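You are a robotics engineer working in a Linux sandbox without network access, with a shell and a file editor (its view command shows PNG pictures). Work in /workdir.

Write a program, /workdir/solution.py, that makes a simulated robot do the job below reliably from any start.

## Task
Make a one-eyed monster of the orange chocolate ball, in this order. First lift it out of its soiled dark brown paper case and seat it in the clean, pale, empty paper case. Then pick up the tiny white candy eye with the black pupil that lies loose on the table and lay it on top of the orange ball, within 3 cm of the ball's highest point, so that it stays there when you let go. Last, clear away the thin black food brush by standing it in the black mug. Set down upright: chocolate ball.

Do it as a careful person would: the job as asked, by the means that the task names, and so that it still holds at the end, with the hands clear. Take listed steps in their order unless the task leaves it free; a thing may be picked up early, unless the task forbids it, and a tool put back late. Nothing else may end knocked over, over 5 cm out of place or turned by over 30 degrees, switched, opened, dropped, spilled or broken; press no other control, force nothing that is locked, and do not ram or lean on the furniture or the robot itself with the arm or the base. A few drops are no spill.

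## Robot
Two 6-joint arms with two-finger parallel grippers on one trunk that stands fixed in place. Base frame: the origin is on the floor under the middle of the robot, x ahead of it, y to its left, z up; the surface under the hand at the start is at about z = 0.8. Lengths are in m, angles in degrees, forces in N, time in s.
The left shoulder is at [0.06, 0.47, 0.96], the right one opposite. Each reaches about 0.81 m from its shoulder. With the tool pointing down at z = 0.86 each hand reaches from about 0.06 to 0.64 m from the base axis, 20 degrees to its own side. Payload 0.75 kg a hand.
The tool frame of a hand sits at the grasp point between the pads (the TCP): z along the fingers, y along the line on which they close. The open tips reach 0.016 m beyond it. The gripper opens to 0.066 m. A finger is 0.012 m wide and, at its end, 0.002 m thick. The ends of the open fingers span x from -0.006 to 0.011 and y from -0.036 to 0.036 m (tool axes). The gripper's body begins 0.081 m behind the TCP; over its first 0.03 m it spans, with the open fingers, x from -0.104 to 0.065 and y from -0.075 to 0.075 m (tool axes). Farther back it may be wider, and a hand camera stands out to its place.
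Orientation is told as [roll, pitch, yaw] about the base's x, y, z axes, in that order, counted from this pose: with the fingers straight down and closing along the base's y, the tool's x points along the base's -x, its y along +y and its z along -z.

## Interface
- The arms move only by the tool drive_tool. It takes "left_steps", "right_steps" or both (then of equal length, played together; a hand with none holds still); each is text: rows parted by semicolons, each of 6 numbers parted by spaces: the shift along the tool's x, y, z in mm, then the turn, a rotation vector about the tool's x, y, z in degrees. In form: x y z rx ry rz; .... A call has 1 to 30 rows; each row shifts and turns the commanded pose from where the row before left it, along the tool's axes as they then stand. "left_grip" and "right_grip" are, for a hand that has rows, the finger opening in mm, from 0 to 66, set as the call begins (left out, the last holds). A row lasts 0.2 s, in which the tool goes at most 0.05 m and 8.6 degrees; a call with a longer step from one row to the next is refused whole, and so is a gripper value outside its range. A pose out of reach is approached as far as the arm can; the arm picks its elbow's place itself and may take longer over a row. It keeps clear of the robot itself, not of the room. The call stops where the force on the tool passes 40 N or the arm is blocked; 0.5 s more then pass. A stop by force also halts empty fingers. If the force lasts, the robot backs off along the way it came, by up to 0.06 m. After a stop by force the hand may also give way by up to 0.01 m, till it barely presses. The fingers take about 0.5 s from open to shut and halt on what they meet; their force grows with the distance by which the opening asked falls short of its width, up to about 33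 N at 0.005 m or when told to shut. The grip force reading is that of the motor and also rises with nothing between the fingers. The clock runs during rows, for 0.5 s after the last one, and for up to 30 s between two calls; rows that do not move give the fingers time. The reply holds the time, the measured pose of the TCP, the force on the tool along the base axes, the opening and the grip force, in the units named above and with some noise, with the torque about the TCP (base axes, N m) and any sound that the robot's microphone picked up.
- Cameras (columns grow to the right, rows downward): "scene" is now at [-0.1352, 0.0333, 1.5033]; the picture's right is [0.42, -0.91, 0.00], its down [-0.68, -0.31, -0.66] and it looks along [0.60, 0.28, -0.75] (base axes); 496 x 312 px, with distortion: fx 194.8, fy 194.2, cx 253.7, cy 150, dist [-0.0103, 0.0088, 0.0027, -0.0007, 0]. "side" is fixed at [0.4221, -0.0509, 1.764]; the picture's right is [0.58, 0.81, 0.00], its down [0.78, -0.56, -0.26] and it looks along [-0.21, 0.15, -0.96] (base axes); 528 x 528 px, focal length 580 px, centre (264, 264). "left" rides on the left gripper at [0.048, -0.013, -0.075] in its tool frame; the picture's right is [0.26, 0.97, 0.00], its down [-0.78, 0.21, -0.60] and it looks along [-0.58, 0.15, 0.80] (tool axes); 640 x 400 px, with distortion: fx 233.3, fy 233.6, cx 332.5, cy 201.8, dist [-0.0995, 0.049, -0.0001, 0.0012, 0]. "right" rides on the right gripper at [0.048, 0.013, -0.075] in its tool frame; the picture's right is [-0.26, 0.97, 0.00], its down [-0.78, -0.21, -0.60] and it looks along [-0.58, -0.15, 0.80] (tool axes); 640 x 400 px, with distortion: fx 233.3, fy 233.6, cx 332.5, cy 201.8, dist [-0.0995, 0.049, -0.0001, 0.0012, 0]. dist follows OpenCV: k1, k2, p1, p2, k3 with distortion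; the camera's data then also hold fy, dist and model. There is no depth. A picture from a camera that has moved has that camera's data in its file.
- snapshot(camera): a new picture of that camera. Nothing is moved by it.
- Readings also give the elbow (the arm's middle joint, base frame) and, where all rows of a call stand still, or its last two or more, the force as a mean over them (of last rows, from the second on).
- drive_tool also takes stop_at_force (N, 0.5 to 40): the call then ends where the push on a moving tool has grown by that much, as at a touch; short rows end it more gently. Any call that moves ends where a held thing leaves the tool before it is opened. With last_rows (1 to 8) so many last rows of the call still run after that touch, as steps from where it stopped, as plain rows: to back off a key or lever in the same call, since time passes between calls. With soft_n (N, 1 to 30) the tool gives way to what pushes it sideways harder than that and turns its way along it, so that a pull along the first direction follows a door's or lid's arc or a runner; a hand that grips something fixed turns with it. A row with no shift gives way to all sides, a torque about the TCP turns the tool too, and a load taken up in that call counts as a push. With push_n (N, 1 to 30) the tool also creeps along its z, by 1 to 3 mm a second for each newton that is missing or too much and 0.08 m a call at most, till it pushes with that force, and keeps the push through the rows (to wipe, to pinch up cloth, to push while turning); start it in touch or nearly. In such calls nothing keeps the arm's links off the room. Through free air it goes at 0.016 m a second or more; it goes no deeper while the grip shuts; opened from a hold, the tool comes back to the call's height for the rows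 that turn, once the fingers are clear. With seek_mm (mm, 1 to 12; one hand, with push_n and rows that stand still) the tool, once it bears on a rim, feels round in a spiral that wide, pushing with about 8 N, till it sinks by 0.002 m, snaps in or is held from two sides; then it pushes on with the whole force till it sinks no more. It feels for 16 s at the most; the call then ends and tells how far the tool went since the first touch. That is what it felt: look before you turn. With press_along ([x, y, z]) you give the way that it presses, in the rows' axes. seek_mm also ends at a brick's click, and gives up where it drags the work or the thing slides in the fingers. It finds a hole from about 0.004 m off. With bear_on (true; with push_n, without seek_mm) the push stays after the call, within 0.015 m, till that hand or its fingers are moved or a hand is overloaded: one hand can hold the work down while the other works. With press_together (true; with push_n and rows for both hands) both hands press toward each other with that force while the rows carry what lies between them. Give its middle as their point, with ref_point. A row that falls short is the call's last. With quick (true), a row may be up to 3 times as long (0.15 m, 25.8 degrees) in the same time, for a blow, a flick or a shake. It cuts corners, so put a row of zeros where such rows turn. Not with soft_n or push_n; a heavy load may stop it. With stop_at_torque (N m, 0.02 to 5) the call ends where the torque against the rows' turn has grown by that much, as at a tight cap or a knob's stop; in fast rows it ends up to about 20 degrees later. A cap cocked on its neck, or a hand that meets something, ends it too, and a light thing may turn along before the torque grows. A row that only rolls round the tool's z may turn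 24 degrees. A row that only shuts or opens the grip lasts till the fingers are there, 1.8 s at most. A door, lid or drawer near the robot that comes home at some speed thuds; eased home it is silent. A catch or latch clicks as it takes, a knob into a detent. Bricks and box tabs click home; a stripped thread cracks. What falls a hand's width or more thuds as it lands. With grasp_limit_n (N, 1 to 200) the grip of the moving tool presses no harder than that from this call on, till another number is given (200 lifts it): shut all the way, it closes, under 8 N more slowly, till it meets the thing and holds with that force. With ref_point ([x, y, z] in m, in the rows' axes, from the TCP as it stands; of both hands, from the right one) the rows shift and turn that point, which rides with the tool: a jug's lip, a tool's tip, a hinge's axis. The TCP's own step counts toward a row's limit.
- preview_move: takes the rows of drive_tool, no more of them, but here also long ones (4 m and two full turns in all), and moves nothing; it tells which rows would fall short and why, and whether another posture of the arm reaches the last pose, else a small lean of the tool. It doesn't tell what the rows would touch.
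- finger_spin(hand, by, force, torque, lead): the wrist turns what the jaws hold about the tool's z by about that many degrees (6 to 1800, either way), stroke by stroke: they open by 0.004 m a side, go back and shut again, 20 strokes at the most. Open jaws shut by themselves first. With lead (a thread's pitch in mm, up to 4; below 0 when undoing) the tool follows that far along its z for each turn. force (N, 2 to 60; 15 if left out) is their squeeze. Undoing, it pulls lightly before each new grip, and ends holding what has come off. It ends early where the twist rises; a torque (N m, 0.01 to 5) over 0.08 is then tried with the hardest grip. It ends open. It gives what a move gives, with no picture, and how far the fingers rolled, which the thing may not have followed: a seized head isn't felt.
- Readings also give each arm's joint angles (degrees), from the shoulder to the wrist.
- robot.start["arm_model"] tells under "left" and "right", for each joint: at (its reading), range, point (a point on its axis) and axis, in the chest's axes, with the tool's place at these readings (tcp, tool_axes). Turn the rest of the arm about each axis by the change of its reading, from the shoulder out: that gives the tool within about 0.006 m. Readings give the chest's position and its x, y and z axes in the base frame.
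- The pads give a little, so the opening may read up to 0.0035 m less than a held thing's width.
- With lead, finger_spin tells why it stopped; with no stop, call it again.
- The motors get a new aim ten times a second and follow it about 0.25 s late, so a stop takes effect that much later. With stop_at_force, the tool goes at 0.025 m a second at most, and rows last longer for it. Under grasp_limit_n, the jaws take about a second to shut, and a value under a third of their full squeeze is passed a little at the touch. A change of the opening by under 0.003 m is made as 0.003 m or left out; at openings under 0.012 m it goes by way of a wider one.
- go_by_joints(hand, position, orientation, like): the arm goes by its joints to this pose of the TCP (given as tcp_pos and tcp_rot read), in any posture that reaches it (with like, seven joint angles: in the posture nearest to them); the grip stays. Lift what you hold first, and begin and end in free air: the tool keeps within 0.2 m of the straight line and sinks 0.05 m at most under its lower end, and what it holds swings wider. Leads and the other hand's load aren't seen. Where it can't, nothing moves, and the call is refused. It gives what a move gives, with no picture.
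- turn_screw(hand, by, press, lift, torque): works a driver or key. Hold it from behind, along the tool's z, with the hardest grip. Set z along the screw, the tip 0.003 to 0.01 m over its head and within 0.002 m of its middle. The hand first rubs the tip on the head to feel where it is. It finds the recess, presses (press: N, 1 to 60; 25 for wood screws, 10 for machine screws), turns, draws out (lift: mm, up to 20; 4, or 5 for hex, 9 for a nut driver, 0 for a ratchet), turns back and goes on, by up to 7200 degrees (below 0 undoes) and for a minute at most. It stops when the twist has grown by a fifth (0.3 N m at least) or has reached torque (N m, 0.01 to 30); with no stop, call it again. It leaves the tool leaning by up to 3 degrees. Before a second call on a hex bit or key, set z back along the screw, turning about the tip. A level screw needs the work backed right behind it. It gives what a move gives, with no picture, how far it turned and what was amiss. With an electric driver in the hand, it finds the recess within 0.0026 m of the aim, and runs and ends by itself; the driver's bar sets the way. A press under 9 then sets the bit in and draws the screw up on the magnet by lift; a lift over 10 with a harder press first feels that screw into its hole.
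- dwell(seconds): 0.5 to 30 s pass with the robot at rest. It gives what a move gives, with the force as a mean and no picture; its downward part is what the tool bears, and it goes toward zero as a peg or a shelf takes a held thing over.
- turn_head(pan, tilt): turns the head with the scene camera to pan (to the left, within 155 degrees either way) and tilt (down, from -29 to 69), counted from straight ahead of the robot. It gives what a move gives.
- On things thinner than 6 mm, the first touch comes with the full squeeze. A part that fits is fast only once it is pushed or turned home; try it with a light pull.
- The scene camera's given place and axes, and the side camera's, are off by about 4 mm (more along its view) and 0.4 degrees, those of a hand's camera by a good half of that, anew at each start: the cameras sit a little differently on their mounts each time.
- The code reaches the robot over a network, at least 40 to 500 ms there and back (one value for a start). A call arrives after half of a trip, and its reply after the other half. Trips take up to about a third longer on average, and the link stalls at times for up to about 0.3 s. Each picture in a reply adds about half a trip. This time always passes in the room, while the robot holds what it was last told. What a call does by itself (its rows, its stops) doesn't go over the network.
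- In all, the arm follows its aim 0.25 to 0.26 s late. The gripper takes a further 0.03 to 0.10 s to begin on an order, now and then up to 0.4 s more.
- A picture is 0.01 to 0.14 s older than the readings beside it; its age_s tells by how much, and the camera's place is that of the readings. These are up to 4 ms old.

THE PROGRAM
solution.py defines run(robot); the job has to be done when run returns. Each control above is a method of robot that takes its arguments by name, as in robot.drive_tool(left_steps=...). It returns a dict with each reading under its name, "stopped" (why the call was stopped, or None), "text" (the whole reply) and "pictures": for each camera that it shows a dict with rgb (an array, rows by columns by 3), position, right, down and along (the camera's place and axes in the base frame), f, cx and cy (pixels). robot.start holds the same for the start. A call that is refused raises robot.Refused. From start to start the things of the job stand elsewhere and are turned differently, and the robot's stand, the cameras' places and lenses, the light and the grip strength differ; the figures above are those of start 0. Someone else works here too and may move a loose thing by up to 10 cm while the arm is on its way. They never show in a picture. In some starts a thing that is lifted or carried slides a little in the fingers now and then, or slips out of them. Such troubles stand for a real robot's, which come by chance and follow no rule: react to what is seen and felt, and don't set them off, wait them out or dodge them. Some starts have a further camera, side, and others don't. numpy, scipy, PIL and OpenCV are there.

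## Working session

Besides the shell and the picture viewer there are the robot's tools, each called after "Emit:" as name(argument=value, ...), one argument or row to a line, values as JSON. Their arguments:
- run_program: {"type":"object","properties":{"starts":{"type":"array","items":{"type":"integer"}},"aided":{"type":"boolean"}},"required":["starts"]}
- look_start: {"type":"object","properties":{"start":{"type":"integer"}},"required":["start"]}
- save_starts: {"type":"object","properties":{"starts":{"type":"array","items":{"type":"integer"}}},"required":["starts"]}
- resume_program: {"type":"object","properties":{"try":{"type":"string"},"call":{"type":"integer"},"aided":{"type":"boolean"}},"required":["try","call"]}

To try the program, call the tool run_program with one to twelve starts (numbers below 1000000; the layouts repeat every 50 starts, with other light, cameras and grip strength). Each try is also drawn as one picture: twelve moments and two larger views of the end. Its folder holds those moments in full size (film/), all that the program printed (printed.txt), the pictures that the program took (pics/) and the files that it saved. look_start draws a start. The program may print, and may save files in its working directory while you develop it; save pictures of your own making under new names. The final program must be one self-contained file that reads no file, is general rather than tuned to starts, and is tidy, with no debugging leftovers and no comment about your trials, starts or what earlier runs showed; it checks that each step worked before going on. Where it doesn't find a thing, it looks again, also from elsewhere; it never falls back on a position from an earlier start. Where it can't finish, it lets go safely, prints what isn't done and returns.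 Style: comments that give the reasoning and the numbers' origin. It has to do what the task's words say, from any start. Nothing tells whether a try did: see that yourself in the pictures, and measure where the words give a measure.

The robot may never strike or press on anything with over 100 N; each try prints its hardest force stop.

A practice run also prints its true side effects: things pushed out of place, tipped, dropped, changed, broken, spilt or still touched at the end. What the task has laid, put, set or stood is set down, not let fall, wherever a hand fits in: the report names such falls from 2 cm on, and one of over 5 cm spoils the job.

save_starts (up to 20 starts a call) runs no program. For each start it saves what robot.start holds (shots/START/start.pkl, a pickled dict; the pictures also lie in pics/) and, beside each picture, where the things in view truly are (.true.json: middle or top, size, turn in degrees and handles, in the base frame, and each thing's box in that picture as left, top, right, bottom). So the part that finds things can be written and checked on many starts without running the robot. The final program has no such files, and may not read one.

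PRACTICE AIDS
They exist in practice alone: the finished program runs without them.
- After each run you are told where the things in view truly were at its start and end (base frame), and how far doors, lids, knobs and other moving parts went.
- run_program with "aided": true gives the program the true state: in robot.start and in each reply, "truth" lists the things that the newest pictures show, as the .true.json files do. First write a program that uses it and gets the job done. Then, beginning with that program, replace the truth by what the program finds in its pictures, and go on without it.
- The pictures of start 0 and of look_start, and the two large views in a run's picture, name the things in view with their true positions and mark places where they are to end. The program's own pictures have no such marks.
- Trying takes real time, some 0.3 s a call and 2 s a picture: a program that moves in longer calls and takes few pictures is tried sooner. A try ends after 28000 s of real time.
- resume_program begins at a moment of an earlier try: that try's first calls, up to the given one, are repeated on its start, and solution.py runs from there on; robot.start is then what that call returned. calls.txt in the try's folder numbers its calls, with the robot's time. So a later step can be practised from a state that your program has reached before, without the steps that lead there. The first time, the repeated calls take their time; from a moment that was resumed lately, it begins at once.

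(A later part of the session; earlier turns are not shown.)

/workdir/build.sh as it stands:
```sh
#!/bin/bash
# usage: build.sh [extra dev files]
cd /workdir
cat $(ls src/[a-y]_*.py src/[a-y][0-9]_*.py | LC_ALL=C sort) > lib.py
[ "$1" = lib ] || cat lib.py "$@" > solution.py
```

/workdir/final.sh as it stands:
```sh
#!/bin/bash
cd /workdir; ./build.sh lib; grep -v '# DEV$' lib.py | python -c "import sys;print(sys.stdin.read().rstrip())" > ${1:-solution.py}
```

Emit:
run_program(
  starts=[151,152,153,154,155,156,157,158,159,160,161,162],
)

```text
start 151: the program ran to its end; ended at 253 s after 132 calls; force stops 0; side effects: none; picture: runs/054_start151/film.png
truly, at the start (base frame, m): chocolate bomb middle [0.48, -0.09, 0.833], turned -90.0 degrees; paper case middle [0.458, 0.07, 0.814], turned -174.0 degrees; candy eye middle [0.445, -0.008, 0.802], turned -169.0 degrees; food brush middle [0.322, 0.027, 0.803], turned -125.0 degrees; mug middle [0.464, 0.215, 0.847], turned 43.0 degrees; round-tip piping bag middle [0.569, -0.488, 0.82]; teaspoon middle [0.63, -0.67, 0.807], turned 0.0 degrees; soiled paper case middle [0.48, -0.09, 0.814], turned -90.0 degrees
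truly, at the end (base frame, m): chocolate bomb middle [0.455, 0.066, 0.833], turned -78.0 degrees; paper case middle [0.457, 0.068, 0.814], turned -174.0 degrees; candy eye middle [0.458, 0.068, 0.867], turned -165.0 degrees; food brush middle [0.463, 0.219, 0.874], turned -124.0 degrees; mug middle [0.464, 0.215, 0.847], turned 43.0 degrees; round piping nozzle middle [0.572, -0.394, 0.814], turned -4.0 degrees; round-tip piping bag middle [0.569, -0.488, 0.82]; soiled paper case middle [0.48, -0.09, 0.814], turned -90.0 degrees; remote off button middle [0.616, 0.57, 0.815], slid to -0.0 (shut 0.0, open 0.002); candle remote middle [0.63, 0.57, 0.807], turned -90.0 degrees; grass piping nozzle middle [0.651, -0.394, 0.814], turned -177.0 degrees; left table drawer middle [0.521, 0.37, 0.683], slid to 0.0 (shut 0.0, open 0.36)
truly, parts that move: right table drawer slides from 0 (shut) to 360 (open) mm: 0 at the start, 0 to 0 on the way, 0 at the end; remote off button slides from 0 (shut) to 2 (open) mm: -0 at the start, -0 to -0 on the way, -0 at the end; left table drawer slides from 0 (shut) to 360 (open) mm: 0 at the start, 0 to 0 on the way, 0 at the end; remote on button slides from 0 (shut) to 2 (open) mm: -0 at the start, -0 to -0 on the way, -0 at the end; string lights switch slides from -12 (shut) to 0 (open) mm: -0 at the start, -0 to -0 on the way, -0 at the end
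131 All done.

start 152: the program ran to its end; ended at 373 s after 192 calls; force stops 0; side effects: none; picture: runs/054_start152/film.png
truly, at the start (base frame, m): chocolate bomb middle [0.48, -0.09, 0.833], turned -90.0 degrees; paper case middle [0.472, 0.062, 0.814], turned 48.0 degrees; candy eye middle [0.359, -0.075, 0.802], turned 108.0 degrees; food brush middle [0.388, 0.076, 0.803], turned -91.0 degrees; mug middle [0.443, 0.227, 0.847], turned -153.0 degrees; soiled paper case middle [0.48, -0.09, 0.814], turned -90.0 degrees
truly, at the end (base frame, m): chocolate bomb middle [0.473, 0.066, 0.833], turned -69.0 degrees; paper case middle [0.471, 0.063, 0.814], turned 48.0 degrees; candy eye middle [0.473, 0.065, 0.867], turned -32.0 degrees; food brush middle [0.473, 0.252, 0.875], turned -133.0 degrees; mug middle [0.443, 0.227, 0.847], turned -153.0 degrees; round piping nozzle middle [0.572, -0.394, 0.814], turned -4.0 degrees; round-tip piping bag middle [0.569, -0.488, 0.82]; soiled paper case middle [0.48, -0.09, 0.814], turned -90.0 degrees; grass piping nozzle middle [0.651, -0.394, 0.814], turned -177.0 degrees; candle remote middle [0.63, 0.57, 0.807], turned -90.0 degrees; right table drawer middle [0.521, -0.27, 0.683], slid to 0.0 (shut 0.0, open 0.36); left table drawer middle [0.521, 0.37, 0.683], slid to 0.0 (shut 0.0, open 0.36)
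truly, parts that move: right table drawer slides from 0 (shut) to 360 (open) mm: 0 at the start, 0 to 0 on the way, 0 at the end; left table drawer slides from 0 (shut) to 360 (open) mm: 0 at the start, 0 to 0 on the way, 0 at the end; remote on button slides from 0 (shut) to 2 (open) mm: -0 at the start, -0 to -0 on the way, -0 at the end; remote off button slides from 0 (shut) to 2 (open) mm: -0 at the start, -0 to -0 on the way, -0 at the end; string lights switch slides from -12 (shut) to 0 (open) mm: -0 at the start, -0 to -0 on the way, -0 at the end
 90 Trouble: the left arm was stopped: stopped in row 13 (left hand): the held thing left the tool; the commanded pose is now the measured one
125 Trouble: the eye may have stood on its edge
191 All done.

start 153: the program ran to its end; ended at 278 s after 138 calls; force stops 0; side effects: none; picture: runs/054_start153/film.png
truly, at the start (base frame, m): chocolate bomb middle [0.43, -0.09, 0.833], turned -90.0 degrees; paper case middle [0.397, 0.07, 0.814], turned 30.0 degrees; candy eye middle [0.249, -0.105, 0.802], turned -56.0 degrees; food brush middle [0.318, 0.017, 0.803], turned -85.0 degrees; mug middle [0.38, 0.238, 0.847], turned -156.0 degrees; soiled paper case middle [0.43, -0.09, 0.814], turned -90.0 degrees; skeleton hand ornament middle [0.648, 0.218, 0.821], turned -90.0 degrees; chocolate bomb with eyes middle [0.661, 0.053, 0.833], turned -90.0 degrees
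truly, at the end (base frame, m): chocolate bomb middle [0.398, 0.068, 0.833], turned -78.0 degrees; paper case middle [0.397, 0.07, 0.814], turned 30.0 degrees; candy eye middle [0.399, 0.065, 0.867], turned -34.0 degrees; food brush middle [0.402, 0.266, 0.876], turned -107.0 degrees; mug middle [0.38, 0.237, 0.847], turned -156.0 degrees; round piping nozzle middle [0.522, -0.394, 0.814], turned -4.0 degrees; round-tip piping bag middle [0.519, -0.488, 0.82]; soiled paper case middle [0.43, -0.09, 0.814], turned -90.0 degrees; grass piping nozzle middle [0.601, -0.394, 0.814], turned -177.0 degrees; candle remote middle [0.58, 0.57, 0.807], turned -90.0 degrees; grass-tip piping bag middle [0.602, -0.488, 0.821]; left table drawer middle [0.471, 0.37, 0.683], slid to 0.0 (shut 0.0, open 0.36); right table drawer middle [0.471, -0.27, 0.683], slid to 0.0 (shut 0.0, open 0.36); sponge middle [0.545, 0.72, 0.816]
truly, parts that move: right table drawer slides from 0 (shut) to 360 (open) mm: 0 at the start, 0 to 0 on the way, 0 at the end; left table drawer slides from 0 (shut) to 360 (open) mm: 0 at the start, 0 to 0 on the way, 0 at the end; remote off button slides from 0 (shut) to 2 (open) mm: -0 at the start, -0 to -0 on the way, -0 at the end; remote on button slides from 0 (shut) to 2 (open) mm: -0 at the start, -0 to -0 on the way, -0 at the end; string lights switch slides from -12 (shut) to 0 (open) mm: -0 at the start, -0 to -0 on the way, -0 at the end
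137 All done.

start 154: the program ran to its end; ended at 234 s after 127 calls; force stops 0; side effects: none; picture: runs/054_start154/film.png
truly, at the start (base frame, m): chocolate bomb middle [0.48, -0.09, 0.833], turned -90.0 degrees; paper case middle [0.449, 0.045, 0.814], turned -71.0 degrees; candy eye middle [0.323, -0.011, 0.802], turned -52.0 degrees; food brush middle [0.33, 0.2, 0.803], turned -142.0 degrees; mug middle [0.468, 0.299, 0.847], turned 113.0 degrees; soiled paper case middle [0.48, -0.09, 0.814], turned -90.0 degrees; skeleton hand ornament middle [0.698, 0.218, 0.821], turned -90.0 degrees
truly, at the end (base frame, m): chocolate bomb middle [0.448, 0.043, 0.833], turned -79.0 degrees; paper case middle [0.449, 0.045, 0.814], turned -71.0 degrees; candy eye middle [0.446, 0.043, 0.867], turned -41.0 degrees; food brush middle [0.483, 0.3, 0.873], turned -116.0 degrees; mug middle [0.468, 0.299, 0.847], turned 113.0 degrees; round piping nozzle middle [0.572, -0.394, 0.814], turned -4.0 degrees; round-tip piping bag middle [0.569, -0.488, 0.82]; soiled paper case middle [0.48, -0.09, 0.814], turned -90.0 degrees; grass piping nozzle middle [0.651, -0.394, 0.814], turned -177.0 degrees; candle remote middle [0.63, 0.57, 0.807], turned -90.0 degrees; grass-tip piping bag middle [0.652, -0.488, 0.821]; left table drawer middle [0.521, 0.37, 0.683], slid to 0.0 (shut 0.0, open 0.36); right table drawer middle [0.521, -0.27, 0.683], slid to 0.0 (shut 0.0, open 0.36)
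truly, parts that move: right table drawer slides from 0 (shut) to 360 (open) mm: 0 at the start, 0 to 0 on the way, 0 at the end; left table drawer slides from 0 (shut) to 360 (open) mm: 0 at the start, 0 to 0 on the way, 0 at the end; remote off button slides from 0 (shut) to 2 (open) mm: -0 at the start, -0 to -0 on the way, -0 at the end; remote on button slides from 0 (shut) to 2 (open) mm: -0 at the start, -0 to -0 on the way, -0 at the end; string lights switch slides from -12 (shut) to 0 (open) mm: -0 at the start, -0 to -0 on the way, -0 at the end
126 All done.

start 155: the program ran to its end; ended at 237 s after 133 calls; force stops 0; side effects: none; picture: runs/054_start155/film.png
truly, at the start (base frame, m): chocolate bomb middle [0.43, -0.09, 0.833], turned -90.0 degrees; paper case middle [0.424, 0.089, 0.814], turned -113.0 degrees; candy eye middle [0.278, -0.086, 0.802], turned -160.0 degrees; food brush middle [0.281, 0.181, 0.803], turned -78.0 degrees; mug middle [0.421, 0.244, 0.847], turned 59.0 degrees; soiled paper case middle [0.43, -0.09, 0.814], turned -90.0 degrees; left eye of the bomb middle [0.655, 0.06, 0.866], turned -79.0 degrees; skeleton hand ornament middle [0.648, 0.218, 0.821], turned -90.0 degrees; chocolate bomb with eyes middle [0.661, 0.053, 0.833], turned -90.0 degrees; paper case of the bomb with eyes middle [0.662, 0.05, 0.815], turned -70.0 degrees
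truly, at the end (base frame, m): chocolate bomb middle [0.422, 0.091, 0.833], turned -59.0 degrees; paper case middle [0.424, 0.089, 0.814], turned -113.0 degrees; candy eye middle [0.42, 0.094, 0.867], turned -138.0 degrees; food brush middle [0.419, 0.249, 0.875], turned -113.0 degrees; mug middle [0.421, 0.244, 0.847], turned 59.0 degrees; round piping nozzle middle [0.522, -0.394, 0.814], turned -4.0 degrees; round-tip piping bag middle [0.519, -0.488, 0.82]; soiled paper case middle [0.43, -0.09, 0.814], turned -90.0 degrees; grass piping nozzle middle [0.601, -0.394, 0.814], turned -177.0 degrees; candle remote middle [0.58, 0.57, 0.807], turned -90.0 degrees; grass-tip piping bag middle [0.602, -0.488, 0.821]; right table drawer middle [0.471, -0.27, 0.683], slid to 0.0 (shut 0.0, open 0.36); left table drawer middle [0.471, 0.37, 0.683], slid to 0.0 (shut 0.0, open 0.36); sponge middle [0.545, 0.72, 0.816]
truly, parts that move: right table drawer slides from 0 (shut) to 360 (open) mm: 0 at the start, 0 to 0 on the way, 0 at the end; left table drawer slides from 0 (shut) to 360 (open) mm: 0 at the start, 0 to 0 on the way, 0 at the end; remote off button slides from 0 (shut) to 2 (open) mm: -0 at the start, -0 to -0 on the way, -0 at the end; remote on button slides from 0 (shut) to 2 (open) mm: -0 at the start, -0 to -0 on the way, -0 at the end; string lights switch slides from -12 (shut) to 0 (open) mm: -0 at the start, -0 to -0 on the way, -0 at the end
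132 All done.

start 156: the program ran to its end; ended at 234 s after 126 calls; force stops 0; side effects: none; picture: runs/054_start156/film.png
truly, at the start (base frame, m): chocolate bomb middle [0.48, -0.04, 0.833], turned -90.0 degrees; paper case middle [0.448, 0.076, 0.814], turned -179.0 degrees; candy eye middle [0.316, 0.109, 0.802], turned 76.0 degrees; food brush middle [0.354, 0.205, 0.803], turned -91.0 degrees; mug middle [0.478, 0.257, 0.847], turned -74.0 degrees; soiled paper case middle [0.48, -0.04, 0.814], turned -90.0 degrees
truly, at the end (base frame, m): chocolate bomb middle [0.445, 0.073, 0.833], turned -81.0 degrees; paper case middle [0.448, 0.075, 0.814], turned -179.0 degrees; candy eye middle [0.448, 0.07, 0.867], turned 84.0 degrees; food brush middle [0.48, 0.263, 0.869], turned -44.0 degrees; mug middle [0.478, 0.257, 0.847], turned -74.0 degrees; round piping nozzle middle [0.572, -0.344, 0.814], turned -4.0 degrees; round-tip piping bag middle [0.569, -0.438, 0.82]; grass piping nozzle middle [0.651, -0.344, 0.814], turned -177.0 degrees; soiled paper case middle [0.48, -0.04, 0.814], turned -89.0 degrees; grass-tip piping bag middle [0.652, -0.438, 0.821]; left table drawer middle [0.521, 0.42, 0.683], slid to 0.0 (shut 0.0, open 0.36)
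truly, parts that move: left table drawer slides from 0 (shut) to 360 (open) mm: 0 at the start, 0 to 0 on the way, 0 at the end; right table drawer slides from 0 (shut) to 360 (open) mm: 0 at the start, 0 to 0 on the way, 0 at the end; remote off button slides from 0 (shut) to 2 (open) mm: -0 at the start, -0 to -0 on the way, -0 at the end; remote on button slides from 0 (shut) to 2 (open) mm: -0 at the start, -0 to -0 on the way, -0 at the end
125 All done.

start 157: the program ran to its end; ended at 252 s after 126 calls; force stops 0; side effects: none; picture: runs/054_start157/film.png
truly, at the start (base frame, m): chocolate bomb middle [0.43, -0.09, 0.833], turned -90.0 degrees; paper case middle [0.395, 0.032, 0.814], turned -3.0 degrees; candy eye middle [0.281, 0.002, 0.802], turned 89.0 degrees; food brush middle [0.269, 0.118, 0.803], turned 60.0 degrees; mug middle [0.424, 0.298, 0.847], turned -175.0 degrees; soiled paper case middle [0.43, -0.09, 0.814], turned -90.0 degrees; left eye of the bomb middle [0.656, 0.06, 0.866], turned -79.0 degrees; skeleton hand ornament middle [0.648, 0.218, 0.821], turned -90.0 degrees; right eye of the bomb middle [0.663, 0.044, 0.866], turned -116.0 degrees
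truly, at the end (base frame, m): chocolate bomb middle [0.393, 0.031, 0.833], turned -79.0 degrees; paper case middle [0.395, 0.032, 0.814], turned -3.0 degrees; candy eye middle [0.396, 0.026, 0.867], turned 101.0 degrees; food brush middle [0.445, 0.321, 0.875], turned -96.0 degrees; mug middle [0.424, 0.298, 0.847], turned -175.0 degrees; round piping nozzle middle [0.522, -0.394, 0.814], turned -4.0 degrees; round-tip piping bag middle [0.519, -0.488, 0.82]; soiled paper case middle [0.43, -0.09, 0.814], turned -90.0 degrees; grass piping nozzle middle [0.601, -0.394, 0.814], turned -177.0 degrees; candle remote middle [0.58, 0.57, 0.807], turned -90.0 degrees; grass-tip piping bag middle [0.602, -0.488, 0.821]; right table drawer middle [0.471, -0.27, 0.683], slid to 0.0 (shut 0.0, open 0.36); left table drawer middle [0.471, 0.37, 0.683], slid to 0.0 (shut 0.0, open 0.36); sponge middle [0.545, 0.72, 0.816]
truly, parts that move: right table drawer slides from 0 (shut) to 360 (open) mm: 0 at the start, 0 to 0 on the way, 0 at the end; left table drawer slides from 0 (shut) to 360 (open) mm: 0 at the start, 0 to 0 on the way, 0 at the end; remote off button slides from 0 (shut) to 2 (open) mm: -0 at the start, -0 to -0 on the way, -0 at the end; remote on button slides from 0 (shut) to 2 (open) mm: -0 at the start, -0 to -0 on the way, -0 at the end; string lights switch slides from -12 (shut) to 0 (open) mm: -0 at the start, -0 to -0 on the way, -0 at the end
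125 All done.

start 158: the program ran to its end; ended at 421 s after 205 calls; force stops 0; side effects: none; picture: runs/054_start158/film.png
truly, at the start (base frame, m): chocolate bomb middle [0.43, -0.14, 0.833], turned -90.0 degrees; paper case middle [0.397, -0.017, 0.814], turned -96.0 degrees; candy eye middle [0.299, -0.144, 0.802], turned 12.0 degrees; food brush middle [0.287, -0.022, 0.803], turned -106.0 degrees; mug middle [0.403, 0.171, 0.847], turned -98.0 degrees; soiled paper case middle [0.43, -0.14, 0.814], turned -90.0 degrees; left eye of the bomb middle [0.655, 0.01, 0.866], turned -79.0 degrees; right eye of the bomb middle [0.663, -0.007, 0.866], turned -116.0 degrees
truly, at the end (base frame, m): chocolate bomb middle [0.399, -0.012, 0.833], turned -76.0 degrees; paper case middle [0.4, -0.011, 0.814], turned -94.0 degrees; candy eye middle [0.401, -0.011, 0.867], turned 111.0 degrees; food brush middle [0.413, 0.21, 0.876], turned -117.0 degrees; mug middle [0.403, 0.171, 0.847], turned -98.0 degrees; round piping nozzle middle [0.522, -0.444, 0.814], turned -4.0 degrees; soiled paper case middle [0.43, -0.14, 0.814], turned -90.0 degrees; remote off button middle [0.566, 0.52, 0.815], slid to -0.0 (shut 0.0, open 0.002); round-tip piping bag middle [0.519, -0.538, 0.82]; candle remote middle [0.58, 0.52, 0.807], turned -90.0 degrees; remote on button middle [0.601, 0.52, 0.815], slid to -0.0 (shut 0.0, open 0.002); grass piping nozzle middle [0.601, -0.444, 0.814], turned -177.0 degrees; sponge middle [0.545, 0.67, 0.816]; right table drawer middle [0.471, -0.32, 0.683], slid to 0.0 (shut 0.0, open 0.36); grass-tip piping bag middle [0.602, -0.538, 0.821]; left table drawer middle [0.471, 0.32, 0.683], slid to 0.0 (shut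 0.0, open 0.36)
truly, parts that move: right table drawer slides from 0 (shut) to 360 (open) mm: 0 at the start, 0 to 0 on the way, 0 at the end; remote off button slides from 0 (shut) to 2 (open) mm: -0 at the start, -0 to -0 on the way, -0 at the end; left table drawer slides from 0 (shut) to 360 (open) mm: 0 at the start, 0 to 0 on the way, 0 at the end; remote on button slides from 0 (shut) to 2 (open) mm: -0 at the start, -0 to -0 on the way, -0 at the end; dial turns from 0 (shut) to 355 (open) degrees: 0 at the start, 0 to 0 on the way, 0 at the end; string lights switch slides from -12 (shut) to 0 (open) mm: -0 at the start, -0 to -0 on the way, -0 at the end
 82 Trouble: the right arm was stopped: stopped in row 14 (right hand): the held thing left the tool; the commanded pose is now the measured one
125 Trouble: the eye isn't where it was
204 All done.

start 159: the program ran to its end; ended at 291 s after 124 calls; force stops 0; side effects: none; picture: runs/054_start159/film.png
truly, at the start (base frame, m): chocolate bomb middle [0.43, -0.09, 0.833], turned -90.0 degrees; paper case middle [0.407, 0.074, 0.814], turned -72.0 degrees; candy eye middle [0.244, -0.076, 0.802], turned -97.0 degrees; food brush middle [0.293, 0.12, 0.803], turned -127.0 degrees; mug middle [0.331, 0.291, 0.847], turned 86.0 degrees; soiled paper case middle [0.43, -0.09, 0.814], turned -90.0 degrees
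truly, at the end (base frame, m): chocolate bomb middle [0.407, 0.074, 0.833], turned -78.0 degrees; paper case middle [0.407, 0.074, 0.814], turned -72.0 degrees; candy eye middle [0.404, 0.075, 0.867], turned -76.0 degrees; food brush middle [0.331, 0.285, 0.869], turned 84.0 degrees; mug middle [0.331, 0.291, 0.847], turned 86.0 degrees; round piping nozzle middle [0.522, -0.394, 0.814], turned -4.0 degrees; round-tip piping bag middle [0.519, -0.488, 0.82]; soiled paper case middle [0.43, -0.09, 0.814], turned -90.0 degrees; grass piping nozzle middle [0.601, -0.394, 0.814], turned -177.0 degrees; candle remote middle [0.58, 0.57, 0.807], turned -90.0 degrees; grass-tip piping bag middle [0.602, -0.488, 0.821]; right table drawer middle [0.471, -0.27, 0.683], slid to 0.0 (shut 0.0, open 0.36); left table drawer middle [0.471, 0.37, 0.683], slid to 0.0 (shut 0.0, open 0.36); sponge middle [0.545, 0.72, 0.816]
truly, parts that move: right table drawer slides from 0 (shut) to 360 (open) mm: 0 at the start, 0 to 0 on the way, 0 at the end; remote off button slides from 0 (shut) to 2 (open) mm: -0 at the start, -0 to -0 on the way, -0 at the end; remote on button slides from 0 (shut) to 2 (open) mm: -0 at the start, -0 to -0 on the way, -0 at the end; left table drawer slides from 0 (shut) to 360 (open) mm: 0 at the start, 0 to 0 on the way, 0 at the end; string lights switch slides from -12 (shut) to 0 (open) mm: -0 at the start, -0 to -0 on the way, -0 at the end
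123 All done.

start 160: the program ran to its end; ended at 250 s after 132 calls; force stops 0; side effects: none; picture: runs/054_start160/film.png
truly, at the start (base frame, m): chocolate bomb middle [0.43, -0.09, 0.833], turned -90.0 degrees; paper case middle [0.427, 0.068, 0.814], turned -154.0 degrees; candy eye middle [0.273, 0.009, 0.802], turned 160.0 degrees; food brush middle [0.269, 0.141, 0.803], turned 131.0 degrees; mug middle [0.356, 0.293, 0.847], turned -178.0 degrees; soiled paper case middle [0.43, -0.09, 0.814], turned -90.0 degrees; skeleton hand ornament middle [0.648, 0.218, 0.821], turned -90.0 degrees; chocolate bomb with eyes middle [0.661, 0.053, 0.833], turned -90.0 degrees; left table drawer middle [0.471, 0.37, 0.683], slid to 0.0 (shut 0.0, open 0.36); paper case of the bomb with eyes middle [0.662, 0.05, 0.815], turned -70.0 degrees
truly, at the end (base frame, m): chocolate bomb middle [0.43, 0.067, 0.833], turned -80.0 degrees; paper case middle [0.427, 0.068, 0.814], turned -154.0 degrees; candy eye middle [0.427, 0.066, 0.867], turned 177.0 degrees; food brush middle [0.388, 0.279, 0.874], turned 130.0 degrees; mug middle [0.356, 0.293, 0.847], turned -178.0 degrees; round piping nozzle middle [0.522, -0.394, 0.814], turned -4.0 degrees; round-tip piping bag middle [0.519, -0.488, 0.82]; soiled paper case middle [0.43, -0.09, 0.814], turned -90.0 degrees; grass piping nozzle middle [0.601, -0.394, 0.814], turned -177.0 degrees; candle remote middle [0.58, 0.57, 0.807], turned -90.0 degrees; grass-tip piping bag middle [0.602, -0.488, 0.821]; right table drawer middle [0.471, -0.27, 0.683], slid to 0.0 (shut 0.0, open 0.36); left table drawer middle [0.471, 0.37, 0.683], slid to 0.0 (shut 0.0, open 0.36); sponge middle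 [0.545, 0.72, 0.816]
truly, parts that move: left table drawer slides from 0 (shut) to 360 (open) mm: 0 at the start, 0 to 0 on the way, 0 at the end; right table drawer slides from 0 (shut) to 360 (open) mm: 0 at the start, 0 to 0 on the way, 0 at the end; remote off button slides from 0 (shut) to 2 (open) mm: -0 at the start, -0 to -0 on the way, -0 at the end; remote on button slides from 0 (shut) to 2 (open) mm: -0 at the start, -0 to -0 on the way, -0 at the end; string lights switch slides from -12 (shut) to 0 (open) mm: -0 at the start, -0 to -0 on the way, -0 at the end
131 All done.

start 161: the program ran to its end; ended at 237 s after 122 calls; force stops 0; side effects: none; picture: runs/054_start161/film.png
truly, at the start (base frame, m): chocolate bomb middle [0.48, -0.04, 0.833], turned -90.0 degrees; paper case middle [0.439, 0.071, 0.814], turned -55.0 degrees; candy eye middle [0.355, 0.084, 0.802], turned 61.0 degrees; food brush middle [0.349, 0.226, 0.803], turned 48.0 degrees; mug middle [0.484, 0.306, 0.847], turned 76.0 degrees; soiled paper case middle [0.48, -0.04, 0.814], turned -90.0 degrees
truly, at the end (base frame, m): chocolate bomb middle [0.439, 0.071, 0.833], turned -86.0 degrees; paper case middle [0.439, 0.071, 0.814], turned -55.0 degrees; candy eye middle [0.44, 0.073, 0.867], turned 66.0 degrees; food brush middle [0.485, 0.308, 0.874], turned -102.0 degrees; mug middle [0.484, 0.306, 0.847], turned 76.0 degrees; round piping nozzle middle [0.572, -0.344, 0.814], turned -4.0 degrees; round-tip piping bag middle [0.569, -0.438, 0.82]; grass piping nozzle middle [0.651, -0.344, 0.814], turned -177.0 degrees; grass-tip piping bag middle [0.652, -0.438, 0.821]; soiled paper case middle [0.48, -0.04, 0.814], turned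 -90.0 degrees; remote off button middle [0.616, 0.62, 0.815], slid to -0.0 (shut 0.0, open 0.002); left table drawer middle [0.521, 0.42, 0.683], slid to 0.0 (shut 0.0, open 0.36)
truly, parts that move: remote off button slides from 0 (shut) to 2 (open) mm: -0 at the start, -0 to -0 on the way, -0 at the end; left table drawer slides from 0 (shut) to 360 (open) mm: 0 at the start, 0 to 0 on the way, 0 at the end; right table drawer slides from 0 (shut) to 360 (open) mm: 0 at the start, 0 to 0 on the way, 0 at the end; remote on button slides from 0 (shut) to 2 (open) mm: -0 at the start, -0 to -0 on the way, -0 at the end
121 All done.

start 162: the program ran to its end; ended at 265 s after 121 calls; force stops 0; side effects: none; picture: runs/054_start162/film.png
truly, at the start (base frame, m): chocolate bomb middle [0.48, -0.09, 0.833], turned -90.0 degrees; paper case middle [0.469, 0.039, 0.814], turned 131.0 degrees; candy eye middle [0.345, 0.024, 0.802], turned 170.0 degrees; food brush middle [0.325, 0.119, 0.803], turned -102.0 degrees; mug middle [0.454, 0.261, 0.847], turned -37.0 degrees; soiled paper case middle [0.48, -0.09, 0.814], turned -90.0 degrees
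truly, at the end (base frame, m): chocolate bomb middle [0.47, 0.037, 0.833], turned -80.0 degrees; paper case middle [0.47, 0.038, 0.814], turned 132.0 degrees; candy eye middle [0.471, 0.038, 0.867], turned 179.0 degrees; food brush middle [0.449, 0.29, 0.874], turned -114.0 degrees; mug middle [0.454, 0.261, 0.847], turned -37.0 degrees; round piping nozzle middle [0.572, -0.394, 0.814], turned -4.0 degrees; round-tip piping bag middle [0.569, -0.488, 0.82]; soiled paper case middle [0.48, -0.09, 0.814], turned -90.0 degrees; grass piping nozzle middle [0.651, -0.394, 0.814], turned -177.0 degrees; candle remote middle [0.63, 0.57, 0.807], turned -90.0 degrees; right table drawer middle [0.521, -0.27, 0.683], slid to 0.0 (shut 0.0, open 0.36); grass-tip piping bag middle [0.652, -0.488, 0.821]
truly, parts that move: right table drawer slides from 0 (shut) to 360 (open) mm: 0 at the start, 0 to 0 on the way, 0 at the end; left table drawer slides from 0 (shut) to 360 (open) mm: 0 at the start, 0 to 0 on the way, 0 at the end; remote off button slides from 0 (shut) to 2 (open) mm: -0 at the start, -0 to -0 on the way, -0 at the end; remote on button slides from 0 (shut) to 2 (open) mm: -0 at the start, -0 to -0 on the way, -0 at the end; string lights switch slides from -12 (shut) to 0 (open) mm: -0 at the start, -0 to -0 on the way, -0 at the end
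120 All done.
```

```bash
cd /workdir && ./final.sh /tmp/final.py && wc /tmp/final.py && python -m pyflakes /tmp/final.py 2>&1 | head; awk 'length>110' /tmp/final.py | wc -l; grep -n -i -E 'DEV|debug|truth|pickle|open\(|imwrite|start [0-9]|trial|tries' /tmp/final.py | head -30; sed -n 1,420p /tmp/final.py
```

```text
  2194  14689 112703 /tmp/final.py
python3.13: No module named pyflakes
0
"""One-eyed chocolate monster: ball into the clean case, eye onto the ball, brush into the mug.

The arms' readings are off by several degrees and their joints stick, while the ball leaves
1 mm of play on either side of the open fingers. So the program first calibrates itself (each
hand camera against its fingertips, the joints against the table's pattern), then measures every
thing from close by just before it acts, and checks each step in a new picture.

Units are m, s, N and radians, unless a name or a comment says otherwise.
"""
import collections
import contextlib
import itertools

import cv2
import numpy as np
from scipy.ndimage import binary_closing, grey_closing, label, map_coordinates, uniform_filter1d
from scipy.optimize import least_squares

# ---------------------------------------------------------------- sizes

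TABLE = 0.8                     # height of the table top
UP = np.array([0.0, 0.0, 1.0])
BALL_R = 0.032
BALL_Z = TABLE + 0.033          # its middle, when it rests on a case's paper floor
FOOT_R = 0.012                  # of the flat foot that it stands on
FOOT_TILT = 2 * np.arctan(FOOT_R / BALL_R)      # tipped over, it rests on its side and the foot's edge
CASE_R = 0.0385                 # middle of the pleated rim
CASE_Z = TABLE + 0.029
PLEATS = 50
CASES = ("clean case", "soiled case")
EYE_H = 0.004
EYE_R = 0.0053
PUPIL_R = 0.0025
BRUSH_L = 0.153
BRUSH_Z = TABLE + 0.003         # its axis, when it lies on the table
BRUSH_GRIP = 0.035              # from its upper end: the fingers then stay 20 mm above the mug's rim
MUG_R = 0.039
RIM_R = 0.038                   # middle of its rim
MUG_Z = TABLE + 0.095
MUG_FLOOR = TABLE + 0.007

# The part of the table in which the hands can work: x from, x to, y from, y to.
ZONE = (0.16, 0.62, -0.36, 0.50)
BACK_X, BACK_Z = 0.645, 0.96    # behind it stand the decorations, the nearest candle this high
SAFE_Z = MUG_Z + 0.02           # fingertips at this height clear all that stands in it
MOVED = 0.012                   # two looks at a thing that hasn't been moved agree within this

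# The gripper in tool axes. The fingers are wedges that end in an edge 9.7 mm long and 2.2 mm
# thick. All poses below are those of TIP, the point midway between the two edges.
TIP = np.array([0.0035, 0.0, 0.0165])
TIP_HALF = 0.0049
TIP_THICK = 0.0022
FLARE_NEAR, FLARE_FAR = 0.208, 0.354    # slopes of a wedge's sides, toward and away from the camera
FLARE_OUT, FLARE_IN = 0.406, 0.095      # slopes of its back and of its pad
FULL_OPEN = 66                          # mm
AJAR = 24                               # mm; leaves the eye and the brush 7 mm of play on either side
BALL_SQUEEZE, EYE_SQUEEZE, BRUSH_SQUEEZE = 16, 8, 20


class Trouble(Exception):
    """A step did not go as planned; it can be begun anew from a fresh look."""


class Missing(Exception):
    """A thing doesn't show from anywhere, so trying again is of no use."""


# ---------------------------------------------------------------- geometry

def unit(v):
    return v / np.linalg.norm(v, axis=-1, keepdims=True)


def rot(vector):
    return cv2.Rodrigues(np.asarray(vector, float))[0]


def rotvec(matrix):
    return cv2.Rodrigues(np.ascontiguousarray(matrix))[0].ravel()


def angle_about(axis, a, b):
    """The turn about a unit axis that brings a into the half plane of b."""
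    return np.arctan2(axis @ np.cross(a, b), a @ b - (a @ axis) * (b @ axis))


def heading(angle):
    return np.stack([np.cos(angle), np.sin(angle), np.zeros_like(angle)], -1)


def circle(count):
    return heading(np.arange(count) * 2 * np.pi / count)


def attitude(yaw, lean):
    """Tool axes with the jaws level and the fingers leaning from straight down toward yaw."""
    return rot(UP * yaw) @ rot([0.0, -lean, 0.0]) @ np.diag([-1.0, 1.0, -1.0])


def lean_of(tool):
    return np.arcsin(-tool[2, 0])


def tilt_of(base):
    """How far from upright a thing is whose base faces this way."""
    return np.arccos(np.clip(-base[2], -1, 1))


def level_grid(zone, z, step):
    x, y = np.meshgrid(np.arange(zone[0], zone[1], step), np.arange(zone[2], zone[3], step),
                       indexing="ij")
    return np.stack([x, y, np.full_like(x, z)], -1)


def tilts(most, step=0.028):
    """Axes tilted every way from upright, by up to most; a step is 1 mm on the ball."""
    turns = level_grid((-most, most, -most, most), 0, step).reshape(-1, 3)
    return np.array([rot(turn) for turn in turns if np.linalg.norm(turn) < most])


def at_height(point, z):
    return np.array([point[0], point[1], z])


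def around(point, reach):
    """The part of the zone near a point."""
    x, y = np.clip(point[:2], ZONE[::2], ZONE[1::2])
    return (max(x - reach, ZONE[0]), min(x + reach, ZONE[1]),
            max(y - reach, ZONE[2]), min(y + reach, ZONE[3]))


def in_zone(points, zone):
    x, y = points[..., 0], points[..., 1]
    return (zone[0] < x) & (x < zone[1]) & (zone[2] < y) & (y < zone[3])


def apart(a, b):
    """Distance in plan; of two things with ends, the greater of the distances between them."""
    return float(np.linalg.norm((a - b)[..., :2], axis=-1).max())


def middle_of(place):
    return place.reshape(-1, 3).mean(0)


def best(options):
    """Of tuples that begin with a score, the one with the highest."""
    return max(options, key=lambda option: option[0])


# ---------------------------------------------------------------- pictures

class View:
    """A picture with the pose and the lens of its camera."""

    def __init__(self, picture):
        self.rgb = picture["rgb"].astype(np.float32)
        self.place = np.array(picture["position"], float)
        self.axes = np.column_stack([picture["right"], picture["down"], picture["along"]])
        self.f = picture["f"]
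        self.lens = np.array([[self.f, 0, picture["cx"]],
                              [0, picture.get("fy", self.f), picture["cy"]], [0, 0, 1]])
        self.dist = np.array(picture.get("dist", np.zeros(5)), float)
        self.free = np.ones(self.rgb.shape[:2], np.uint8)   # 0 where the own fingers hide the room
        self.grey = self.rgb[..., 0] + self.rgb[..., 1] + 10    # the warm light has little blue

    def pixels(self, points):
        """Where points appear; those behind the camera or far off its axis go off the picture."""
        local = (np.asarray(points) - self.place) @ self.axes
        depth = np.maximum(local[..., 2], 1e-6)
        x, y = np.clip(local[..., 0] / depth, -4, 4), np.clip(local[..., 1] / depth, -4, 4)
        k1, k2, p1, p2, k3 = self.dist
        rr = x * x + y * y
        gain = np.where(rr < 4, 1 + rr * (k1 + rr * (k2 + rr * k3)), 9.0)
        u = x * gain + 2 * p1 * x * y + p2 * (rr + 2 * x * x)
        v = y * gain + p1 * (rr + 2 * y * y) + 2 * p2 * x * y
        return np.stack([self.lens[0, 0] * u + self.lens[0, 2],
                         self.lens[1, 1] * v + self.lens[1, 2]], -1)

    def rays(self, pixels):
        flat = cv2.undistortPointsIter(np.asarray(pixels, float).reshape(-1, 1, 2), self.lens,
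                                       self.dist, None, None, (cv2.TERM_CRITERIA_COUNT, 20, 0))
        return unit(np.column_stack([flat[:, 0], np.ones(len(flat))]) @ self.axes.T)

    def on_level(self, pixels, z):
        rays = self.rays(pixels)
        return self.place + rays * (z - self.place[2]) / np.minimum(rays[:, 2:], -1e-3)

    def sample(self, image, points):
        return sample(image, self.pixels(points))

    def shows(self, points):
        pixels = self.pixels(points)
        return map_coordinates(self.free, [pixels[..., 1], pixels[..., 0]], order=0, cval=0) > 0

    def seen(self, image, points):
        """The image at those of the points that show; not a number if none does."""
        values, shown = self.sample(image, points), self.shows(points)
        return values[shown] if shown.any() else values * np.nan

    def plan(self, image, grid):
        """The image as seen from straight above on a grid of points, and where it is valid."""
        pixels = self.pixels(grid).astype(np.float32)
        return (cv2.remap(image, pixels, None, cv2.INTER_LINEAR, borderMode=cv2.BORDER_REPLICATE),
                cv2.remap(self.free, pixels, None, cv2.INTER_NEAREST) > 0)

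    def outline(self, middle, radius):
        """A mask of the pixels that a ball covers."""
        way = middle - self.place
        first = unit(np.cross(way, self.axes[:, 1]))
        out = circle(40)[:, :2] @ [first, unit(np.cross(way, first))]
        size = np.tan(np.arcsin(min(radius / np.linalg.norm(way), 0.9)))
        corners = np.round(self.pixels(self.place + unit(way) + size * out)).astype(np.int32)
        return cv2.fillPoly(np.zeros_like(self.free), [corners], 1)

    def hide(self, middle, radius):
        """Blank out a ball, and 3 px round it."""
        self.free[cv2.dilate(self.outline(middle, radius), disc(3)) > 0] = 0

    def wood(self, image=None):
        """The light of the bare table, which fills at least a quarter of any picture of it."""
        return np.percentile((self.grey if image is None else image)[self.free > 0], 80)

    def darkness(self, points, aside):
        """How much darker the points are than what lies to either side of them."""
        ground = np.minimum(self.sample(self.grey, points + aside), self.sample(self.grey, points - aside))
        return (1 - self.sample(self.grey, points) / ground) * self.shows(points)

    def threads(self, middle, radius):
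        """The share of a level circle's light that is lost to dark lines under 6 mm wide."""
        points = middle + radius * circle(int(2 * np.pi * radius / 0.0005))
        grey, shown = self.sample(self.grey, points), self.shows(points)
        return np.sum(shown * (1 - grey / grey_closing(grey, 13, mode="wrap"))) / max(shown.sum(), 1)


def sample(image, pixels):
    if image.ndim == 3:
        return np.stack([sample(image[..., c], pixels) for c in range(3)], -1)
    return map_coordinates(image, [pixels[..., 1], pixels[..., 0]], order=1, mode="nearest")


def blur(image, sigma, valid=None):
    """Gaussian mean, over the valid pixels alone if these are given."""
    if valid is None:
        return cv2.GaussianBlur(image.astype(np.float32), (0, 0), sigma)
    return blur(image * valid, sigma) / (blur(valid, sigma) + 1e-6)


def disc(radius):
    size = 2 * int(round(radius)) + 1
    return cv2.getStructuringElement(cv2.MORPH_ELLIPSE, (size, size))


def ring(radius):
    """A kernel that holds just the rim of a disc."""
    return disc(round(radius)) - np.pad(disc(round(radius) - 1), 1)


def peaks(score, least, gap):
    """Rows and columns of a score's local maxima, the highest first."""
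    found = np.argwhere((score > least) & (score == cv2.dilate(score, disc(gap))))
    return found[np.argsort(-score[tuple(found.T)])]


def half_way(profiles, starts, span):
    """For each row, the fractional index at which a step from starts to starts + span is half done."""
    part = np.take_along_axis(profiles, (starts[:, None] + np.arange(span + 1))[..., None], 1)
    step = part[:, -2:].mean(1) - part[:, :2].mean(1)
    done = np.einsum("nkc,nc->nk", part - part[:, :2].mean(1, keepdims=True), step)
    done = np.clip(done / ((step ** 2).sum(1, keepdims=True) + 1e-6), 0, 1)
    return starts + span + 0.5 - done.sum(1)


# ---------------------------------------------------------------- one arm

JOINTS = [0, 1, 3, 4, 5, 6]     # the third of the seven readings is a joint that this arm lacks
LEVERS = np.array([0.6, 0.6, 0.45, 0.2, 0.2, 0.08])     # roughly, from each joint to the tips
# A joint starts to move when its aim lies this far below or above it. The shoulder carries the
# arm, so its band shifts and widens with the wrist's reach, by SAG for each metre.
BAND = np.radians([[-0.12, 0.0, -0.8, -0.1, -0.25, -0.15], [0.12, 0.4, 0.05, 0.1, 0.2, 0.15]])
SAG = np.radians([[0, -5.5, 0, 0, 0, 0], [0, -1.35, 0, 0, 0, 0]])
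# The share of a miss that goes into a band. It is small since each move also scatters by 0.2 degrees.
LEARNING = np.array([0.1, 0.25, 0.25, 0.1, 0.2, 0.1])


def finger_corners(opening, depths):
    """For each finger, the corners of its cross sections at these depths behind the tips."""
    return np.array([[[x, side * (opening / 2 + y), -d] for d in depths
                      for x in (TIP_HALF + FLARE_NEAR * d, -TIP_HALF - FLARE_FAR * d)
                      for y in (0.0, TIP_THICK + FLARE_OUT * d)] for side in (-1, 1)])


class Chain:
    """The arm's kinematics, from the robot's own model. Its last three axes meet in the wrist."""

    def __init__(self, model, chest):
        self.limits = np.radians(model["range"])[JOINTS]
        self.points = np.array(model["point"])[JOINTS] + chest
        self.axes = unit(np.array(model["axis"])[JOINTS])
        self.tool = rot(rotvec(np.transpose(model["tool_axes"])))
        self.tcp = np.array(model["tcp"]) + chest
        # Restate the model for all joints at zero.
        self.tcp, self.tool, self.points, self.axes = self.walk(-np.radians(model["at"])[JOINTS])
        self.shoulder = self.points[1]
        self.upper = self.points[2] - self.shoulder
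        self.fore = self.points[4] - self.points[2]
        self.wrist = self.tool.T @ (self.points[4] - self.tcp)
        self.straight = angle_about(self.axes[2], self.fore, self.upper)

    def walk(self, q):
        turn, shift, points, axes = np.eye(3), np.zeros(3), [], []
        for point, axis, angle in zip(self.points, self.axes, q):
            points.append(turn @ point + shift)
            axes.append(turn @ axis)
            turn = turn @ rot(axis * angle)
            shift = points[-1] - turn @ point
        return turn @ self.tcp + shift, turn @ self.tool, np.array(points), np.array(axes)

    def pose(self, q):
        return self.walk(q)[:2]

    def jacobian(self, q):
        tcp, _, points, axes = self.walk(q)
        return np.vstack([np.cross(axes, tcp - points).T, axes.T])

    def solve(self, tcp, tool):
        """Joint angles with the elbow up and the wrist bent down, or None out of reach."""
        a = self.axes
        reach = tcp + tool @ self.wrist - self.shoulder
        upper, fore = np.linalg.norm(self.upper), np.linalg.norm(self.fore)
        bend = (reach @ reach - upper ** 2 - fore ** 2) / (2 * upper * fore)
        if abs(bend) > 1:
            return None
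        q = np.zeros(6)
        q[0] = angle_about(a[0], np.cross(a[1], UP), reach)
        q[2] = self.straight + np.arccos(bend)
        q[1] = angle_about(a[1], self.upper + rot(a[2] * q[2]) @ self.fore,
                           rot(-a[0] * q[0]) @ reach)
        rest = (rot(a[0] * q[0]) @ rot(a[1] * q[1]) @ rot(a[2] * q[2])).T @ tool @ self.tool.T
        q[4] = np.arccos(np.clip(a[3] @ rest @ a[5] * np.sign(a[3] @ a[5]), -1, 1))
        q[3] = angle_about(a[3], rot(a[4] * q[4]) @ a[5], rest @ a[5])
        q[5] = angle_about(a[5], a[4], (rot(a[3] * q[3]) @ rot(a[4] * q[4])).T @ rest @ a[4])
        return q


class Arm:
    """One arm with its camera. Joint angles here are readings; poses are calibrated ones."""

    def __init__(self, robot, side):
        self.robot, self.side = robot, side
        self.sign = 1 if side == "left" else -1
        start = robot.start
        self.chain = Chain(start["arm_model"][side], np.array(start["chest position"]))
        self.offsets = np.zeros(6)      # true joint angles less their readings
        self.tip = TIP.copy()           # the fingertips' true place on the wrist
        self.learnt = np.zeros((2, 6))  # what free moves have shown about the friction bands
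        self.take(start)
        self.aim = self.q.copy()
        self.mm = FULL_OPEN             # the opening last asked for
        self.view = None                # its latest picture
        self.load = np.empty((0, 3))    # points of what it holds, from the tips in tool axes
        view = View(start["pictures"][side])
        tcp, tool = self.chain.pose(self.q)
        self.lens_place = tool.T @ (view.place - tcp) - TIP     # the camera, seen from the tips
        self.lens_axes = rot(rotvec(tool.T @ view.axes))

    def take(self, reply):
        """Note a reply's readings. The TCP is read finer than the joints, so it refines them."""
        q = np.radians(reply[self.side + "_joint angles"])[JOINTS]
        roll, pitch, yaw = np.radians(reply[self.side + "_tcp_rot"])
        tool = rot(UP * yaw) @ rot([0, pitch, 0]) @ rot([roll, 0, 0]) @ attitude(0, 0)
        tcp, rough = self.chain.pose(q)
        miss = np.r_[reply[self.side + "_tcp_pos"] - tcp, rotvec(tool @ rough.T)]
        # Weights are one over the readings' steps: 0.1 mm, 0.1 degrees.
        weight = np.repeat([1e4, 573.0], 3)
        rows = np.vstack([self.chain.jacobian(q) * weight[:, None], np.eye(6) * 573.0])
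        self.q = q + np.linalg.lstsq(rows, np.r_[miss * weight, np.zeros(6)], rcond=None)[0]
        self.opening = reply[self.side + "_opening"]

    def pose(self, q=None):
        tcp, tool = self.chain.pose((self.q if q is None else q) + self.offsets)
        return tcp + tool @ self.tip, tool

    def joints(self, tip, tool):
        """Readings at which the fingertips have this pose, or None if the arm can't take it well."""
        q = self.chain.solve(tip - tool @ self.tip, tool)
        if q is None:
            return None
        q = q - self.offsets
        return q if self.leeway(q) > 0 else None

    def leeway(self, q):
        """How far the joints are from their stops and from a stretched elbow or a straight wrist.

        4 degrees are kept in hand at the stops for the friction bands; near the two singular
        postures small steps of the tool would take large ones of the joints.
        """
        limits = self.chain.limits
        return min((q - limits[:, 0]).min() - np.radians(4), (limits[:, 1] - q).min() - np.radians(4),
                   q[2] - self.chain.straight - np.radians(14), q[4] - np.radians(12))

    def bearing(self, point):
        """The yaw at which the hand points away from its shoulder."""
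        return np.arctan2(*(point - self.chain.shoulder)[1::-1])

    # ------------------------------------------------------------ motion

    def jump(self, q):
        """Go through free air by the joints. This also tells where the aim is after a stop."""
        tcp, tool = self.chain.pose(q)
        turn = tool @ attitude(0, 0).T
        angles = [np.arctan2(turn[2, 1], turn[2, 2]), -np.arcsin(turn[2, 0]),
                  np.arctan2(turn[1, 0], turn[0, 0])]
        self.take(self.robot.go_by_joints(
            hand=self.side, position=tcp.tolist(), orientation=np.degrees(angles).tolist(),
            like=np.degrees(np.insert(q, 2, 0.0)).tolist()))
        self.aim = q.copy()

    def send(self, aims, **options):
        """Play joint aims as rows of drive_tool, which allows 30 rows of 50 mm and 8.6 degrees."""
```

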